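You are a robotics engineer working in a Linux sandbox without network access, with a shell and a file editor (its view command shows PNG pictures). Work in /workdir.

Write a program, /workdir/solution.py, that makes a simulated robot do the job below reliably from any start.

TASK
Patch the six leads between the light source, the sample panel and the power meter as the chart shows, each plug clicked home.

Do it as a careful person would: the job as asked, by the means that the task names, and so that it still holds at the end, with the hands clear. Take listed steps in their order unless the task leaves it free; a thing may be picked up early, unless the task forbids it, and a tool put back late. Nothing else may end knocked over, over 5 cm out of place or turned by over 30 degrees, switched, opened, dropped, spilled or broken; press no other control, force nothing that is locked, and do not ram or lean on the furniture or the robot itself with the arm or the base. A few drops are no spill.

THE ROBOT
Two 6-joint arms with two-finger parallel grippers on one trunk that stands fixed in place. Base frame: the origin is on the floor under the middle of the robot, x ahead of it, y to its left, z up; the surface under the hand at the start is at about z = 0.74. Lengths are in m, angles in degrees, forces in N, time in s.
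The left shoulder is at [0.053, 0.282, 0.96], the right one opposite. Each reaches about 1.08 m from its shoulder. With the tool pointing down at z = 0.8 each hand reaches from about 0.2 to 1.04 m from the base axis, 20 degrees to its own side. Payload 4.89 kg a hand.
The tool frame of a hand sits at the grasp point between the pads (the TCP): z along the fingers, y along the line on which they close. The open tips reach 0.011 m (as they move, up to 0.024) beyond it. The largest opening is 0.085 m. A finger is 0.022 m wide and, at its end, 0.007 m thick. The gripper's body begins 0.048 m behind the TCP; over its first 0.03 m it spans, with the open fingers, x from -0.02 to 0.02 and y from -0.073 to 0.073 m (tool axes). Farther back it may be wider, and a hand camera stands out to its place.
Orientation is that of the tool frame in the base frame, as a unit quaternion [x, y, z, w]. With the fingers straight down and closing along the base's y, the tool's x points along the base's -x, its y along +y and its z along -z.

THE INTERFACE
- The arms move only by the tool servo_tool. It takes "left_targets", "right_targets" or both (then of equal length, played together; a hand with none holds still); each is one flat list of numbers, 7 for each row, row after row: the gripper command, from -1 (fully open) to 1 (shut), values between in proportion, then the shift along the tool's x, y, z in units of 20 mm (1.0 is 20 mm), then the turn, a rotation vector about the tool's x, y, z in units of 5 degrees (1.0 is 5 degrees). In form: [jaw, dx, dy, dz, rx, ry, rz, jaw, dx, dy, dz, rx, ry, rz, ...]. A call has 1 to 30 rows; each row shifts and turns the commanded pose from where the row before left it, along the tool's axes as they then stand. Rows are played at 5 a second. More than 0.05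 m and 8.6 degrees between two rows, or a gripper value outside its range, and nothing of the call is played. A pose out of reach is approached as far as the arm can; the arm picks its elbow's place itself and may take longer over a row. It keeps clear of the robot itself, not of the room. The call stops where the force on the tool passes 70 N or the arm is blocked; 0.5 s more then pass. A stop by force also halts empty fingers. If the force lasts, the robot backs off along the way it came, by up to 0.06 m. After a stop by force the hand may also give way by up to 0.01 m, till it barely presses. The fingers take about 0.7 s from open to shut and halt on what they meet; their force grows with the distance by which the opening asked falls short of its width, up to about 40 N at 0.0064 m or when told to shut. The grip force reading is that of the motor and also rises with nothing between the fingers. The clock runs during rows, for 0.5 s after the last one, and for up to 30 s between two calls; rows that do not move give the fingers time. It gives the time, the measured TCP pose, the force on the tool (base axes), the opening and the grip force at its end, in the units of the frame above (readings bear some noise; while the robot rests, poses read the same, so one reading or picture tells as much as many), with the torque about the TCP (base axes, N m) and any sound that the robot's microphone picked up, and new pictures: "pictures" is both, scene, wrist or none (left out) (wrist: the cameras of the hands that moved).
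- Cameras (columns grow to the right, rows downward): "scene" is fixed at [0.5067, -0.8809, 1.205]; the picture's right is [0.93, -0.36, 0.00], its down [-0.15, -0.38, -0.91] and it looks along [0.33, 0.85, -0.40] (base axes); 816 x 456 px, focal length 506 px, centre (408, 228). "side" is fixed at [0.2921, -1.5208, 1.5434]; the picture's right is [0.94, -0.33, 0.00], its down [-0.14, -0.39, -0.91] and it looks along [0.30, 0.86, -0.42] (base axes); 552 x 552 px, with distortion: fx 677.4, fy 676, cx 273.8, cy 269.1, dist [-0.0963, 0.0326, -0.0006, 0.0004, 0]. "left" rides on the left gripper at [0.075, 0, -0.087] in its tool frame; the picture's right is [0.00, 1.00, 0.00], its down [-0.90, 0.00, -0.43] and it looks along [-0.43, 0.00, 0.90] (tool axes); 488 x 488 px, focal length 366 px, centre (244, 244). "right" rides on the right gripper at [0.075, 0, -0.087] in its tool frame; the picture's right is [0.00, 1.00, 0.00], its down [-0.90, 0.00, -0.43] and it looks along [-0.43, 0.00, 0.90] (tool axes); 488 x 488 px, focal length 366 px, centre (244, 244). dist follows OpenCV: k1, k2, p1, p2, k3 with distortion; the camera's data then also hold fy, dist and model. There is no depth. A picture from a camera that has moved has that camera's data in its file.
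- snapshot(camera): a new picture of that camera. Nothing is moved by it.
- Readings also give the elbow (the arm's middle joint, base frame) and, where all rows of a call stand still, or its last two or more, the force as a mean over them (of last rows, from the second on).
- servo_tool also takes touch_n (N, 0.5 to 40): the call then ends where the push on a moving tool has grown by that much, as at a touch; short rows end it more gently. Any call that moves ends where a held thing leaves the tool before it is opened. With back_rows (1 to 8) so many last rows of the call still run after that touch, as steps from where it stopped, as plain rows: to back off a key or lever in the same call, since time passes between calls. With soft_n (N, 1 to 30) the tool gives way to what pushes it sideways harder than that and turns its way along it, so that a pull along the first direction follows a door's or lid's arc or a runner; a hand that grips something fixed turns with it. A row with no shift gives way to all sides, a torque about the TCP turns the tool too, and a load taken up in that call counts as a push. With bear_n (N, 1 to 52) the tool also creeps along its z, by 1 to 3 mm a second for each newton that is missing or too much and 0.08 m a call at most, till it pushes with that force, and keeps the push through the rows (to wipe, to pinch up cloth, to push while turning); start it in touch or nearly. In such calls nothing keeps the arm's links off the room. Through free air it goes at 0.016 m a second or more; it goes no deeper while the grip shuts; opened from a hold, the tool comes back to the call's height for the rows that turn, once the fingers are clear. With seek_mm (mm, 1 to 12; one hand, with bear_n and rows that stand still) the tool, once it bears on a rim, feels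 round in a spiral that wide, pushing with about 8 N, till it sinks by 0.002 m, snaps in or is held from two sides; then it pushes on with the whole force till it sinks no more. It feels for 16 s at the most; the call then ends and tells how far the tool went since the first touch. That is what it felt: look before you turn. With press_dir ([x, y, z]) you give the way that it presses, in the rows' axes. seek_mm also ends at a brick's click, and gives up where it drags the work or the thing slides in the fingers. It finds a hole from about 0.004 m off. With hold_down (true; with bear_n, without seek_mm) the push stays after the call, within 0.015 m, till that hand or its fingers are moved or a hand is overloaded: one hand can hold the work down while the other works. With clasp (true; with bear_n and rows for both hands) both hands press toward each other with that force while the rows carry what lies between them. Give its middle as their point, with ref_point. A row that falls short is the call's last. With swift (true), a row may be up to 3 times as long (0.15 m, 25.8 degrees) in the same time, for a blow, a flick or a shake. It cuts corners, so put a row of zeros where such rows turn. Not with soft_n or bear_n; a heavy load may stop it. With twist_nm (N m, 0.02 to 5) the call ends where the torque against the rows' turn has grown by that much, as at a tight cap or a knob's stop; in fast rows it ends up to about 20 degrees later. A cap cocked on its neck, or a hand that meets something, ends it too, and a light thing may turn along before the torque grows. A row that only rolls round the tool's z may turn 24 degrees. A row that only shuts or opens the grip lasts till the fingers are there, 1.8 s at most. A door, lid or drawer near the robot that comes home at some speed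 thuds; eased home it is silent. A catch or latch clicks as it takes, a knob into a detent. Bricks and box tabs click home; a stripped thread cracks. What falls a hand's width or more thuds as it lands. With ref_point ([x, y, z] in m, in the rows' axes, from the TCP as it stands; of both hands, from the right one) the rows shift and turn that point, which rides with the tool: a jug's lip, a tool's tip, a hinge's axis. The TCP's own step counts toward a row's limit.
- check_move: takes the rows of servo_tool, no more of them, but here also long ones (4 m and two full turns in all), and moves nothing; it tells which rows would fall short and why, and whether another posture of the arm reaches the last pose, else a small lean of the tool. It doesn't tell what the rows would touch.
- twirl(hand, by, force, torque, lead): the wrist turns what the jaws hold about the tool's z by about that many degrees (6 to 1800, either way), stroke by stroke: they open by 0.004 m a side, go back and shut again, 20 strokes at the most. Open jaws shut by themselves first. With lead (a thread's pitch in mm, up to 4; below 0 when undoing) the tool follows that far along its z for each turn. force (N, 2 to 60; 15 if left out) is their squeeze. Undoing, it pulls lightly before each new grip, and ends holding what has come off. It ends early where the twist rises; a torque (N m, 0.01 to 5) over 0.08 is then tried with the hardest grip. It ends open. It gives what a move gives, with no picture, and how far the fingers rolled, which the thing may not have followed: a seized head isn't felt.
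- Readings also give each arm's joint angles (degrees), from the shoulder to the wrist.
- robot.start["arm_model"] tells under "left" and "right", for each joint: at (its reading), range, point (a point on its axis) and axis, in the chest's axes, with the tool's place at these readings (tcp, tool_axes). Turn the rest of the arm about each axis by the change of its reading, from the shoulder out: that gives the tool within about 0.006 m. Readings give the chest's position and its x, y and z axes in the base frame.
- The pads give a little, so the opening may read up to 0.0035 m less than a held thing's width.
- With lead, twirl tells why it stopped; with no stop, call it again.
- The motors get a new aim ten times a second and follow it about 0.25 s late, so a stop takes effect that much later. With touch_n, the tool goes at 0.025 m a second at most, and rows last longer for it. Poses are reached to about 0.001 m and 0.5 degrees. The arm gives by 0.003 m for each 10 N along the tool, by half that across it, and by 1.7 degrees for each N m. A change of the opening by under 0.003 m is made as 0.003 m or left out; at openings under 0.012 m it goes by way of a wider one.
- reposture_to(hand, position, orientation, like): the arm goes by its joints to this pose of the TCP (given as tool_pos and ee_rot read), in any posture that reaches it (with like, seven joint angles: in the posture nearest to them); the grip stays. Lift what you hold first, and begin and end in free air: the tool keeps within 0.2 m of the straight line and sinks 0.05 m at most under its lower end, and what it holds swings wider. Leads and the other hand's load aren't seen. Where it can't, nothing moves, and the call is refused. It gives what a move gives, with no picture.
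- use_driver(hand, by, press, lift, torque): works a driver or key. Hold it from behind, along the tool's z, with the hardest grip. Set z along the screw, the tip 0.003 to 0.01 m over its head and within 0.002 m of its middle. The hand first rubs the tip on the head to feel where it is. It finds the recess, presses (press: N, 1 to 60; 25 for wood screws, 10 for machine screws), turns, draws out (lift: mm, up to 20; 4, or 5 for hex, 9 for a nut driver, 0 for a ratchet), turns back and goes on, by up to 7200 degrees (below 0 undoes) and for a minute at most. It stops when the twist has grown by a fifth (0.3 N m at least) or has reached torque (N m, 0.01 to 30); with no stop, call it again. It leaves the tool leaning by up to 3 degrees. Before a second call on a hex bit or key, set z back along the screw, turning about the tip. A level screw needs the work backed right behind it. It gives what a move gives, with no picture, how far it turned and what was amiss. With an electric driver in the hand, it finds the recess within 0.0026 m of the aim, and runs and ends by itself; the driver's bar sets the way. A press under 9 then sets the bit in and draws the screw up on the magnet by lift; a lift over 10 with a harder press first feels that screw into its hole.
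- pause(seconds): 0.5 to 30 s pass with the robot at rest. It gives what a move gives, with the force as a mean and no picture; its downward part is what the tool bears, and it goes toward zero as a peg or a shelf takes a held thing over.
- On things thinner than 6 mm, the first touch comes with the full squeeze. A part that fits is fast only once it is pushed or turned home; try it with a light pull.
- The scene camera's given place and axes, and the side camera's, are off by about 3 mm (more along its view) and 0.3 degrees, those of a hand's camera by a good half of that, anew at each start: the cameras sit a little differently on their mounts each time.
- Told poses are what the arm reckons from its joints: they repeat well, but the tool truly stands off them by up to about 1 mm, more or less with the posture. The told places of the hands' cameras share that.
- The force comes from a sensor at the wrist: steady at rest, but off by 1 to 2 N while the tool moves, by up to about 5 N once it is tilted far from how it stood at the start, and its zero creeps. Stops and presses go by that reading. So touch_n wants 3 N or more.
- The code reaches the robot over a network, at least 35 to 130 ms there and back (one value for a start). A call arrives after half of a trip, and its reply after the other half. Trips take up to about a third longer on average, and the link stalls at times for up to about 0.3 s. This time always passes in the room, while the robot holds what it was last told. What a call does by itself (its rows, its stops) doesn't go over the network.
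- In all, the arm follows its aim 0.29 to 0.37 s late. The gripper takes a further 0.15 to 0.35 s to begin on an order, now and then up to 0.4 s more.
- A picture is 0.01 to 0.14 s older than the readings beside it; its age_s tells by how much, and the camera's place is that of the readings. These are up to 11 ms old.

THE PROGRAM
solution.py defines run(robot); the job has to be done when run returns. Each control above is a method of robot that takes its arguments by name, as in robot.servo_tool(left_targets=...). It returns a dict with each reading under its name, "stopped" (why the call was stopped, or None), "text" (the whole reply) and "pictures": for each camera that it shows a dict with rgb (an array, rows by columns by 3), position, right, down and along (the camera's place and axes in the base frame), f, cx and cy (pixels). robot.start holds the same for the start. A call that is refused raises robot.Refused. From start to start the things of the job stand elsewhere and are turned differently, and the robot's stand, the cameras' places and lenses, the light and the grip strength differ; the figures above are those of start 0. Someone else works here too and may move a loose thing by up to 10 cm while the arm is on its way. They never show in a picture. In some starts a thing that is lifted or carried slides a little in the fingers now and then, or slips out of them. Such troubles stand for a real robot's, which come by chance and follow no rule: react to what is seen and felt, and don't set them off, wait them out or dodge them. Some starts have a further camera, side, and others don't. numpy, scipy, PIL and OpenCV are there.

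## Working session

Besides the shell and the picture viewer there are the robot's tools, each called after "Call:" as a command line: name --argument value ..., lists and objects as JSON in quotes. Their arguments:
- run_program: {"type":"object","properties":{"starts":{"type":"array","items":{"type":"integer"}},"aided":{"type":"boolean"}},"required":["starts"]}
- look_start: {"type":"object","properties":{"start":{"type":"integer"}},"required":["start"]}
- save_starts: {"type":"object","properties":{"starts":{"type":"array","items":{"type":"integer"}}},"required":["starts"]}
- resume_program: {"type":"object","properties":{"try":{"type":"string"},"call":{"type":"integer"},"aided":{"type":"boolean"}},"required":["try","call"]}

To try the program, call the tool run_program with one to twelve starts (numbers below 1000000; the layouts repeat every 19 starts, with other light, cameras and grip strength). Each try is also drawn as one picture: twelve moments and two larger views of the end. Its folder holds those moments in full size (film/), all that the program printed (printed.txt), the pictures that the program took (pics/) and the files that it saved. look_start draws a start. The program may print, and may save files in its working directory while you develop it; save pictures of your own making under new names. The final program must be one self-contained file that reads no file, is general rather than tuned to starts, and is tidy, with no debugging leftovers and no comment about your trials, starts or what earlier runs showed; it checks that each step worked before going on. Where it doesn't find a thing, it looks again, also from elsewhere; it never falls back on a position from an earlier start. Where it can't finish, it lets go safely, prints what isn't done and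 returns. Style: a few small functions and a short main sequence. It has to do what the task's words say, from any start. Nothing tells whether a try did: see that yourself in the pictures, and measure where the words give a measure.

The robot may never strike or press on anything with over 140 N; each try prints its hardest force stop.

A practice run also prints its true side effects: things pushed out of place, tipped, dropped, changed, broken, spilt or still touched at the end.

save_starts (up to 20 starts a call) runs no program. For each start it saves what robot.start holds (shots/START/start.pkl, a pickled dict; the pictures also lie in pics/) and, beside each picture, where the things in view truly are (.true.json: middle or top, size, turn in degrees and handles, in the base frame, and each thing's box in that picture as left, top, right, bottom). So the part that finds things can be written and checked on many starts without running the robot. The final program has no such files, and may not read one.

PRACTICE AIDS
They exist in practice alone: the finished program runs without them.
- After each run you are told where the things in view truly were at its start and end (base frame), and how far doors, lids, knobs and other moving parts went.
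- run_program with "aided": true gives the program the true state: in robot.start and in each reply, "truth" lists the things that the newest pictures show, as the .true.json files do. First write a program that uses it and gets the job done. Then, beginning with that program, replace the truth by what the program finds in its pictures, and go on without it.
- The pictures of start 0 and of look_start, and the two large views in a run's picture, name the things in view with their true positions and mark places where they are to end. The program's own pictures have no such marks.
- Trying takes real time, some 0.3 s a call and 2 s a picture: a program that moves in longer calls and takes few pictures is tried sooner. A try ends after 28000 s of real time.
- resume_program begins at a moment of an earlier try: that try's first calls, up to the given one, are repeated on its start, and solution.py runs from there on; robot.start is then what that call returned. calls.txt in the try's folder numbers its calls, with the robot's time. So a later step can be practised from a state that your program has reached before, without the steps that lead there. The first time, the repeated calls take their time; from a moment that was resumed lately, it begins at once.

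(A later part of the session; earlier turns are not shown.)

View /workdir/dev/a.png

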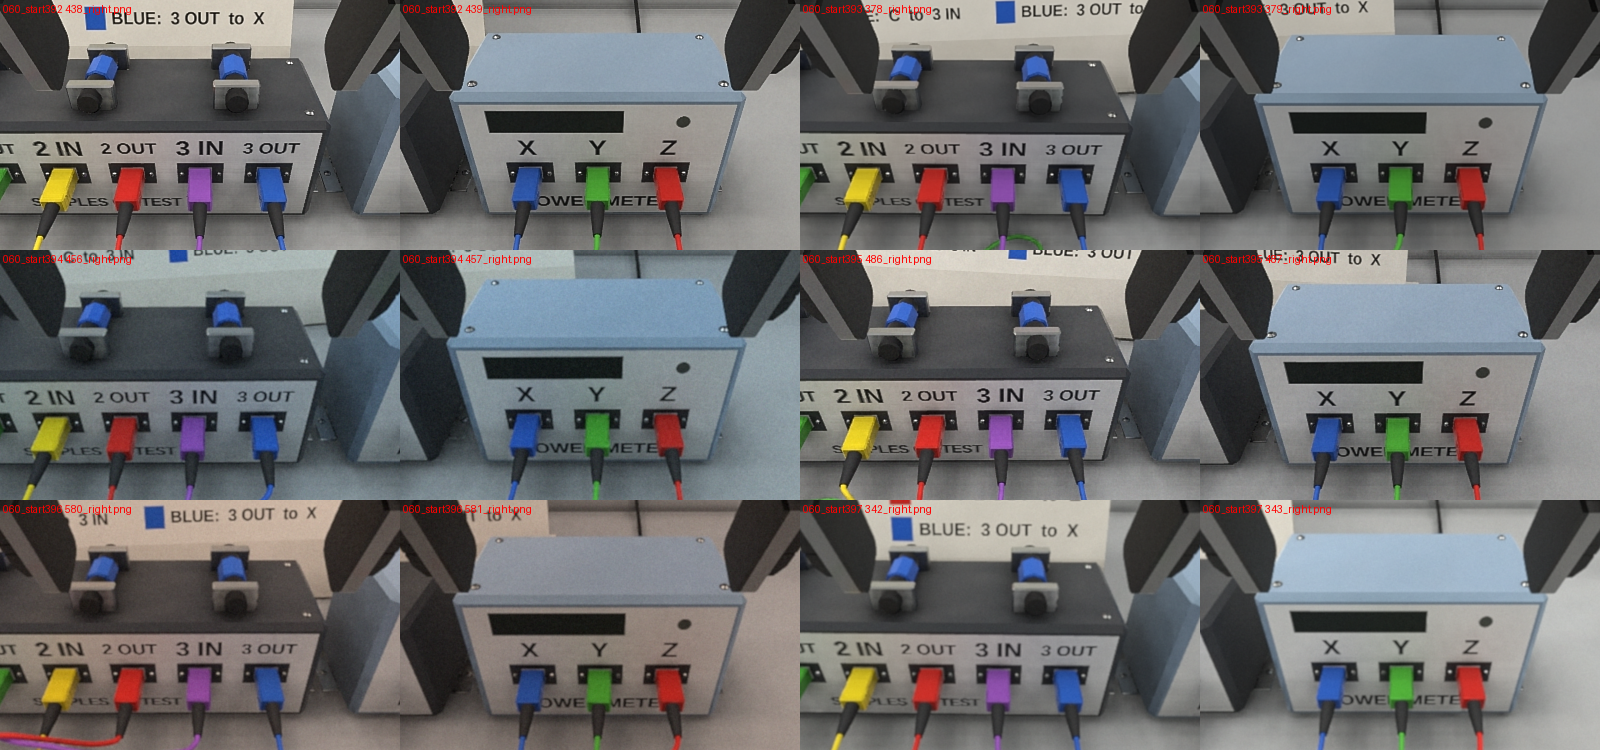

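View /workdir/dev/b.png

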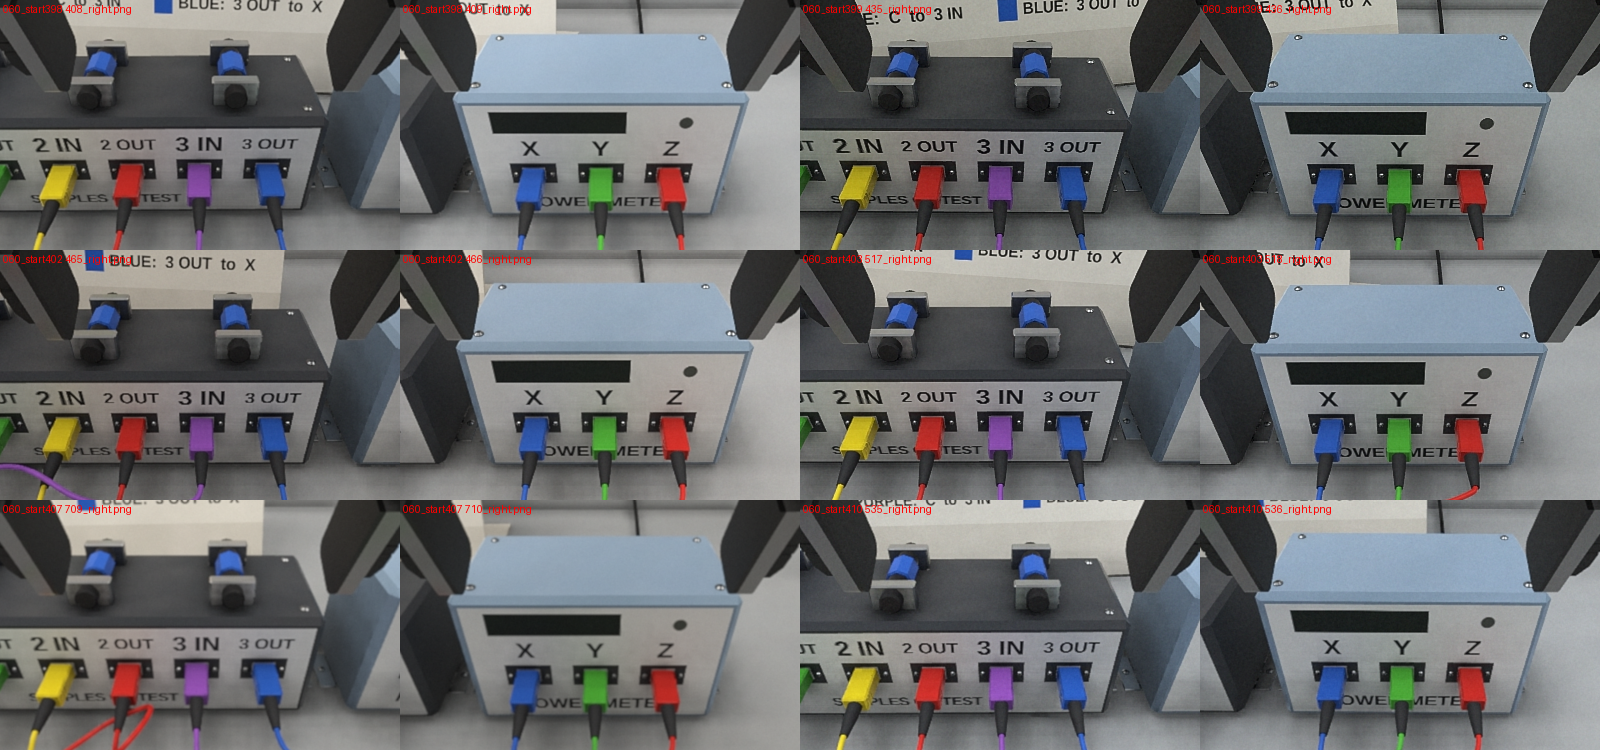

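```bash
cd /workdir; md5sum solution.py dev/v14/solution.py; wc solution.py; ls runs | tail -5; cat dev/t30.py; cat dev/ends.py
```

```text
aee3d655b43478c78366c9e4e2195039  solution.py
aee3d655b43478c78366c9e4e2195039  dev/v14/solution.py
 1220  7411 61238 solution.py
060_start399
060_start402
060_start403
060_start407
060_start410
import sys,glob,json,os,re,types
import numpy as np
from PIL import Image
sys.path.insert(0,'/workdir')
import solution as S
COL='yellow orange purple orange green yellow red purple blue blue green red'.split()
def load(p):
    d=json.load(open(p[:-4]+'.json')); d['rgb']=np.array(Image.open(p).convert('RGB'))
    return S.View(d,np.array(d['position']))
def plates(view,face,y0):
    """shift the eye so that the plates' top edges and sides fit"""
    g=view.rgb.mean(2)
    best=None
    for dy in np.arange(-0.005,0.0051,0.00025):
      for dz in np.arange(-0.005,0.0051,0.00025):
        ins=np.array([(face,y0+k*0.044+dy+s*0.0135,0.786+dz+h) for k in(-1,0,1) for s in(-1,1) for h in(-0.006,0.006)]+[(face,y0+k*0.044+dy+s,0.786+dz+0.008) for k in(-1,0,1) for s in(-.01,0,.01)])
        out=np.array([(face,y0+k*0.044+dy+s*0.0165,0.786+dz+h) for k in(-1,0,1) for s in(-1,1) for h in(-0.006,0.006)]+[(face,y0+k*0.044+dy+s,0.786+dz+0.010) for k in(-1,0,1) for s in(-.01,0,.01)])
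        v=view.share(g,out)-view.share(g,ins)
        if best is None or v>best[0]: best=(v,dy,dz)
    view.eye=view.eye-[0,best[1],best[2]]
def cases():
  for r in sorted(glob.glob('/workdir/runs/06[0-9]_*')):
    pics=sorted(glob.glob(r+'/pics/*_left.png')+glob.glob(r+'/pics/*_right.png'))[-4:]
    views=[load(p) for p in pics]
    face=0.855 if views[0].eye[0]<0.70 else 0.905
    ya=round((views[0].eye[1]-0.1615)/0.05)*0.05+0.1615
    ys=[ya,ya-0.1955,ya-0.3275,ya-0.524]
    if max(abs(v.eye[1]-y) for v,y in zip(views,ys))>0.01: print(r,'skip'); continue
    for v,y in zip(views,ys): plates(v,face,y)
    yield os.path.basename(r),[(v,S.Port(S.PORT_NAMES[3*b+k],{'h':np.array([face,y+(1-k)*0.044,0.786])},0.0,COL[3*b+k])) for b,(v,y) in enumerate(zip(views,ys)) for k in range(3)]
if __name__=='__main__':
    import pickle
    C=list(cases()); pickle.dump(C,open('/tmp/cases.pkl','wb'))
    h=types.SimpleNamespace(name='h'); A=[]
    for name,items in C:
        o=[S.stands_out(v,p,h) for v,p in items]; o=[np.nan if x is None else x*1000 for x in o]; A.append(o)
        print(name,' '.join(f'{x:5.2f}' for x in o))
    A=np.array(A); print('median      ',' '.join(f'{x:5.2f}' for x in np.nanmedian(A,0))); print('std         ',' '.join(f'{x:5.2f}' for x in np.nanstd(A,0)))
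"""ends.py PREFIX out: last two wrist pictures of each run"""
import sys,glob,os
from PIL import Image, ImageDraw
runs=sorted(glob.glob(f'/workdir/runs/{sys.argv[1]}_*'))
a,b=int(sys.argv[3]),int(sys.argv[4])
runs=runs[a:b]
W,H=400,250
im=Image.new('RGB',(W*4,H*((len(runs)+1)//2)),'white')
for k,r in enumerate(runs):
    pics=sorted(p for p in glob.glob(r+'/pics/*') if p.endswith(('left.png','right.png','left.jpg','right.jpg')))[-2:]
    for j,p in enumerate(pics):
        t=Image.open(p).convert('RGB').rotate(180).crop((44,100,444,350))
        ImageDraw.Draw(t).text((3,3),os.path.basename(r)+' '+os.path.basename(p),fill='red')
        im.paste(t,(W*((k%2)*2+j),H*(k//2)))
im.save(sys.argv[2])
```

```bash
cd /workdir; sed -n 1,330p solution.py
```

```text
"""Patch six fibre leads between the light source, the sample panel and the power meter as the chart shows.

The hand cameras find the sockets and read the chart. Then, step by step, the bench is looked over and one plug is
freed, handed on or plugged in, until every port has clicked. At the end all seated plugs are checked by sight.
"""
from contextlib import suppress
from dataclasses import dataclass, replace

import cv2
import numpy as np
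from scipy.ndimage import map_coordinates
from scipy.optimize import least_squares, minimize
from scipy.spatial.transform import Rotation

PORT_NAMES = ["A", "B", "C", "1 IN", "1 OUT", "2 IN", "2 OUT", "3 IN", "3 OUT", "X", "Y", "Z"]
HUES = {"red": (2, 10), "orange": (23, 11), "yellow": (53, 15),
        "green": (108, 30), "blue": (221, 20), "purple": (279, 25)}  # middle and half width, degrees
UP = np.array([0.0, 0.0, 1.0])

# Sizes of the equipment (m). Places along a plug count from its middle toward its tip.
BENCH, BENCH_DEPTH, BOX_HEIGHT = 0.74, 0.27, 0.112
PORT_HEIGHT, PORT_PITCH, PLATE = 0.046, 0.044, (0.030, 0.018)
PLUG_TIP, PLUG_WIDTH, PLUG_HEIGHT = 0.031, 0.014, 0.011
HOME_GAP = 0.0012  # between a plate and the housing of a plug that is home
DOUBT = (0.00025, 0.00045)  # a plug that seems further out is pressed home; what each further check adds to that

# The gripper (m, degrees).
FINGERTIP, FINGER_HALF, FINGER_THICK = 0.0237, 0.011, 0.007
FINGER_MARK = np.array([0.0064, 0.0, 0.0169])  # the middle of the open fingers' outline, in tool axes
WIDE, STRADDLE = 0.085, 0.019
LEAN, HOVER, CARRY, STEP = 10.0, 0.07, 0.11, 0.048
# Its outline astride a plug: height over the fingertips, half depth and half width; then its wrist and camera.
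OUTLINE = np.array([(0.0, 0.011, 0.017), (0.042, 0.013, 0.036), (0.055, 0.02, 0.047),
                    (0.095, 0.02, 0.069), (0.107, 0.02, 0.069)])
GRIPPER = np.array([(x, y, FINGERTIP - height) for height in np.arange(0.0, 0.107, 0.005)
                    for deep, wide in [[np.interp(height, OUTLINE[:, 0], size) for size in OUTLINE.T[1:]]]
                    for x in np.linspace(-deep, deep, 3) for y in np.linspace(-wide, wide, 9)]
                   + [(x, y, FINGERTIP - height)
                      for x, height in ((-0.037, 0.093), (0.037, 0.093), (-0.056, 0.108), (0.1, 0.108))
                      for y in (-0.025, 0.025)])

BARE = 0.002  # fingers that touch down lower than this stand on the bench, not on a cable
SNAG = 9.0  # N: a cable that pulls this hard is caught somewhere
TILTS = [(-90.0, 0.0, 55.0), (90.0, 0.0, -55.0), (0.0, 55.0, 0.0)]  # either finger uppermost, then both level
HOPELESS = 5.0  # the cost of a grasp that has failed so often that the plug is better moved by its cable
MOST_TRIES, MOST_STEPS, MOST_CHECKS = 45, 130, 5  # for each lead; in all; of the seated plugs


class Stuck(Exception):
    """The job cannot be carried on."""


class Interrupted(Exception):
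    """A move was refused, or stopped where nothing should have been in its way."""

    def __init__(self, hand, reason):
        super().__init__(reason)
        self.hand = hand


def heading(yaw):
    return np.array([np.cos(np.radians(yaw)), np.sin(np.radians(yaw)), 0.0])


def wrap(angle):
    return (angle + 180.0) % 360.0 - 180.0


def frame(yaw, lean, roll=0.0):
    """Tool axes with the fingers down, leaning toward the heading yaw and rolled about that heading."""
    return Rotation.from_euler("ZXY", [yaw, roll, -lean], degrees=True).as_matrix() * [-1, 1, -1]


# ---------------------------------------------------------------- moving

class Hand:
    def __init__(self, robot, name):
        self.robot, self.name = robot, name
        self.side = 1 if name == "left" else -1
        self.home = np.array([0.58, 0.50 * self.side - 0.08, 1.03])
        self.jaw, self.heard, self.other, self.was_low = -1.0, "", None, False
        self.read(robot.start)
        self.camera = (robot.start["pictures"][name]["position"] - self.position) @ self.axes  # in tool axes

    def read(self, reply):
        self.reply = reply
        self.position = np.array(reply[self.name + "_tool_pos"], float)
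        self.axes = Rotation.from_quat(reply[self.name + "_ee_rot"]).as_matrix()
        self.force = np.array(reply[self.name + "_ft_force"], float)
        self.gap = reply[self.name + "_finger_gap"]
        self.was_low = self.was_low or self.position[2] < BENCH + 0.18

    @property
    def angles(self):
        yaw, roll, back = Rotation.from_matrix(self.axes * [-1, 1, -1]).as_euler("ZXY", degrees=True)
        return np.array([yaw, -back, roll])

    @property
    def shut(self):
        return self.jaw > 0.99

    @property
    def holds(self):
        return self.shut and self.gap > 0.0003

    @property
    def parked(self):
        return np.linalg.norm(self.position - self.home) < 0.02

    def set_gap(self, gap):
        """The opening that the next rows ask for."""
        self.jaw = 1.0 - 2.0 * min(gap, WIDE) / WIDE

    def play(self, rows, picture=False, **options):
        """Play rows of (shift, turn). Only a call that feels its way may stop early."""
        for first in range(0, len(rows), 30):
            flat = [float(v) for row in rows[first:first + 30] for v in (self.jaw, *row)]
            shown = "wrist" if picture and first + 30 >= len(rows) else "none"
            try:
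                self.read(self.robot.servo_tool(**{self.name + "_targets": flat}, pictures=shown, **options))
            except self.robot.Refused as refusal:
                raise Interrupted(self, refusal) from refusal
            self.heard += str(self.reply.get("heard", ""))
            if self.reply["stopped"] and options:
                return
            if self.reply["stopped"]:
                raise Interrupted(self, self.reply["stopped"])

    def rows(self, path, step=STEP):
        """Rows along straight lines through poses given as (position, (yaw, lean[, roll]))."""
        rows, here = [], np.r_[self.position, self.angles]
        for position, angles in path:
            there = np.r_[position, angles, 0.0][:6]
            change = there - here
            count = int(max(np.linalg.norm(change[:3]) / step, np.abs(change[3:]).sum() / 8.4)) + 1
            for k in range(count):
                before, after = (frame(*(here + change * i / count)[3:]) for i in (k, k + 1))
                turn = Rotation.from_matrix(before.T @ after).as_rotvec(degrees=True)
                rows.append([*(change[:3] / count @ before / 0.02), *(turn / 5.0)])
            here = there
        return rows

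    def move(self, *path, step=STEP, **options):
        self.play(self.rows(path, step), **options)

    def shift(self, by, **options):
        self.move((self.position + by, self.angles), **options)

    def ease(self, *path):
        """Move among the cables: go on after a passing tug, but give up at a taut cable or a lost plug."""
        slack, held = self.force, self.holds
        for pose in path:
            for _ in range(6):
                self.move(pose, step=0.035, touch_n=SNAG)
                amiss = held and not self.holds or np.linalg.norm(self.force - slack) > SNAG
                if amiss or not self.reply["stopped"]:
                    break
            if amiss or self.reply["stopped"]:
                raise Interrupted(self, self.reply["stopped"] or "the cable is taut or the plug is lost")

    def rise(self, *path):
        """Leave the bench; a hand that has been down among the cables feels on its way whether one holds it back."""
        (self.ease if self.was_low else self.move)(*path)
        self.was_low = False

    def grip(self, gap):
        self.set_gap(gap)
        self.play([[0.0] * 6])

    def look(self, *path):
        """Move, come to rest and take a picture with the hand's camera."""
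        self.play(self.rows(path) + [[0.0] * 6] * 2, picture=True)
        pictures = self.reply.get("pictures") or self.robot.snapshot(camera=self.name)["pictures"]
        return View(pictures[self.name], self.position + self.axes @ self.camera)

    def snared(self):
        """Whether the hand's camera shows a cable across one of the half open fingers."""
        view = self.look()
        edges = np.array([(FINGER_HALF, side * (self.gap / 2 + 0.003), along)
                          for side in (-1, 1) for along in np.arange(-0.022, 0.018, 0.001)])
        return view.share(vividness(view.rgb), self.position + edges @ self.axes.T) > 0.02

    def reaches(self, position, angles, spare=0.0):
        """Whether the arm gets there with its elbow still bent and its wrist within range."""
        along = frame(*angles)[:, 2]
        wrist = position - 0.242 * along - [0.06, 0.42 * self.side, 0.96]
        radius = np.sqrt(max(wrist[0] ** 2 + wrist[1] ** 2 - 0.134 ** 2, 1e-4))
        bearing = np.degrees(np.arctan2(wrist[1], wrist[0]) + self.side * np.arctan2(0.134, radius))
        link = np.cross(along, heading(bearing + 90.0))
        link *= 0.1 / np.linalg.norm(link)
        stretch = np.hypot(radius - link @ heading(bearing), wrist[2] - link[2])
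        return stretch < 0.80 - spare and max(abs(angles[0] - bearing) - 10.0, abs(angles[0])) < 153.0 - 500.0 * spare

    def park(self):
        if not self.parked:
            raised = np.r_[self.position[:2], max(self.position[2], 0.90)]
            self.rise((raised, self.angles), (self.home, (0.0, 0.0)))

    def alone(self):
        """This hand, once the other is out of its way."""
        self.other.park()
        return self


# ---------------------------------------------------------------- seeing

class View:
    """A hand camera's picture, balanced so that grey things are grey, and its geometry."""

    def __init__(self, picture, eye):
        self.eye, self.axes = eye, np.array([picture[key] for key in ("right", "down", "along")], float)
        self.focal, self.middle = picture["f"], np.array([picture["cx"], picture["cy"]]) - 0.5
        rgb = cv2.GaussianBlur(np.asarray(picture["rgb"], np.float32), (0, 0), 0.6)
        grey = (rgb.min(2) > 0.75 * rgb.max(2)) & (rgb.min(2) > 0.8 * np.median(rgb))
        self.rgb = rgb / np.median(rgb[grey] if grey.any() else rgb, axis=0)

    def pixels(self, points):
        seen = (points - self.eye) @ self.axes.T
        return seen[..., :2] / np.maximum(seen[..., 2:], 1e-3) * self.focal + self.middle

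    def share(self, layer, points):
        """The mean of a layer of the picture where these points appear."""
        return map_coordinates(layer, self.pixels(points).T[::-1], order=1).mean()

    def rays(self, pixels):
        return (pixels - self.middle) / self.focal @ self.axes[:2] + self.axes[2]

    def meet(self, pixels, point, normal):
        """Where the rays of these pixels meet a plane."""
        rays = self.rays(pixels)
        return self.eye + rays * ((point - self.eye) @ normal / (rays @ normal))[..., None]


def vividness(rgb):
    """How much (0 to 1) each pixel shows a colour rather than grey."""
    _, saturation, value = cv2.split(cv2.cvtColor(rgb, cv2.COLOR_RGB2HSV))
    return np.clip((saturation - 0.17) / 0.15, 0, 1) * np.clip((saturation * value - 0.08) / 0.08, 0, 1)


def colour_maps(rgb):
    """How much (0 to 1) each pixel shows each lead's colour."""
    hue, vivid = cv2.cvtColor(rgb, cv2.COLOR_RGB2HSV)[..., 0], vividness(rgb)
    return {name: vivid * (np.abs(wrap(hue - middle)) < width) for name, (middle, width) in HUES.items()}


def falling_edge(profile):
    """Where a run of brightness values drops most steeply."""
    drop = np.maximum(-np.diff(profile), 1e-6)
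    peak = int(np.argmax(np.convolve(drop, np.ones(3), "same")))
    near = np.arange(max(peak - 2, 0), min(peak + 3, len(drop)))
    return near @ drop[near] / drop[near].sum() + 0.5


def calibrate(hand, views):
    """Correct the told place of the hand's camera by where its last views show the wide open fingers."""
    grey, view = np.max([view.rgb.mean(2) for view in views], axis=0).clip(0, 0.85), views[-1]
    tips, insides = [], []
    for image in (grey, grey[:, ::-1]):
        column = int(140 - falling_edge(image[330:352, 140:95:-1].mean(0)))
        tips.append(280 + falling_edge(image[280:318, column - 18:column - 10].mean(1)))
        insides.append(140 - falling_edge(image[int(tips[-1]) + 38:int(tips[-1]) + 47, 140:95:-1].mean(0)))
    left, right = insides[0], grey.shape[1] - 1 - insides[1]
    depth = WIDE * view.focal / (right - left)
    slopes = (np.array([(left + right) / 2, np.mean(tips)]) - view.middle) / view.focal
    seen = np.r_[slopes * [depth, depth - 0.009], depth]
    shift = view.axes @ (hand.position + hand.axes @ FINGER_MARK - view.eye) - seen
    if abs(tips[0] - tips[1]) < 2.5 and np.abs(shift).max() < 0.010:
        hand.camera = hand.camera + shift @ view.axes @ hand.axes
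        for view in views:
            view.eye = view.eye + shift @ view.axes


def find_plates(view):
    """Pixels and rough places of the dark plates that surround the sockets."""
    grey = view.rgb.mean(2)
    dark = grey < 0.6 * cv2.morphologyEx(grey, cv2.MORPH_CLOSE, np.ones((45, 45)))
    dark = cv2.morphologyEx(dark.astype(np.uint8), cv2.MORPH_CLOSE, np.ones((2, 2)))
    found = []
    for outline in cv2.findContours(dark, cv2.RETR_LIST, cv2.CHAIN_APPROX_NONE)[0]:
        area, moments = -cv2.contourArea(outline, True), cv2.moments(outline)
        if area < 150 or area < 0.85 * cv2.contourArea(cv2.convexHull(outline)):
            continue
        pixel = np.array([moments["m10"], moments["m01"]]) / moments["m00"] - 1.0
        if view.rays(pixel)[2] > -0.15 or outline.min() < 2 or outline.max() > grey.shape[0] - 3:
            continue
        place = view.meet(pixel, UP * (BENCH + PORT_HEIGHT), UP)
        size = np.ptp(view.meet(outline[:, 0].astype(float), place, heading(0.0)), axis=0)[1:]
        if np.all(np.abs(size / PLATE - 1) < (0.2, 0.25)):
            found.append((pixel, place))
    return found


def find_sockets(view):
    """Places of the sockets that a view shows in runs of three; their spacing gives the distance."""
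    def places(pose):
        return pose[:3] + np.outer([1, 0, -1], PORT_PITCH * heading(pose[3] + 90.0))

    plates, found = sorted(find_plates(view), key=lambda plate: -plate[1][1]), []
    for run in zip(plates, plates[1:], plates[2:]):
        pixels, rough = (np.array(values) for values in zip(*run))
        fit = least_squares(lambda pose: (view.pixels(places(pose)) - pixels).ravel(), np.r_[rough[1], 0.0],
                            x_scale=[0.001, 0.001, 0.001, 1.0])
        if np.abs(fit.fun).max() < 1.0 and np.linalg.norm(fit.x[:3] - rough[1]) < 0.02:
            found += list(places(fit.x))
    return found


def read_chart(view):
    """The colours of the lines that end at the chart's twelve port marks, from A to Z, or None."""
    value = view.rgb.max(2)
    mark = value < 0.5 * cv2.morphologyEx(value, cv2.MORPH_CLOSE, np.ones((15, 15)))
    beyond = np.any([np.roll(mark, -rows, axis=0) for rows in (2, 3, 4)], axis=0)  # the picture is upside down
    ends, names = [], []
    for name, colour in colour_maps(view.rgb).items():
        line = cv2.morphologyEx((colour > 0.7).astype(np.uint8), cv2.MORPH_OPEN, np.ones((7, 1)))
        tips = cv2.dilate(line & beyond, np.ones((5, 5)))
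        middles = cv2.connectedComponentsWithStats(tips)[3][1:]
        ends += list(middles)
        names += [name] * len(middles)
    ends = np.reshape(ends, (-1, 2))
    for first in ends:
        for last in ends[ends[:, 0] < first[0] - 120]:
            slope = (last[1] - first[1]) / (last[0] - first[0])
            off = np.abs(ends[:, 1] - first[1] - slope * (ends[:, 0] - first[0]))
            row = np.flatnonzero((off < 3.5) & (ends[:, 0] <= first[0]) & (ends[:, 0] >= last[0]))
            row = row[np.argsort(-ends[row, 0])]
            colours = [names[i] for i in row]
            if sorted(colours) == sorted(2 * list(HUES)) and set(np.argsort(np.diff(ends[row, 0]))[:2]) == {2, 8}:
                return colours
    return None
```

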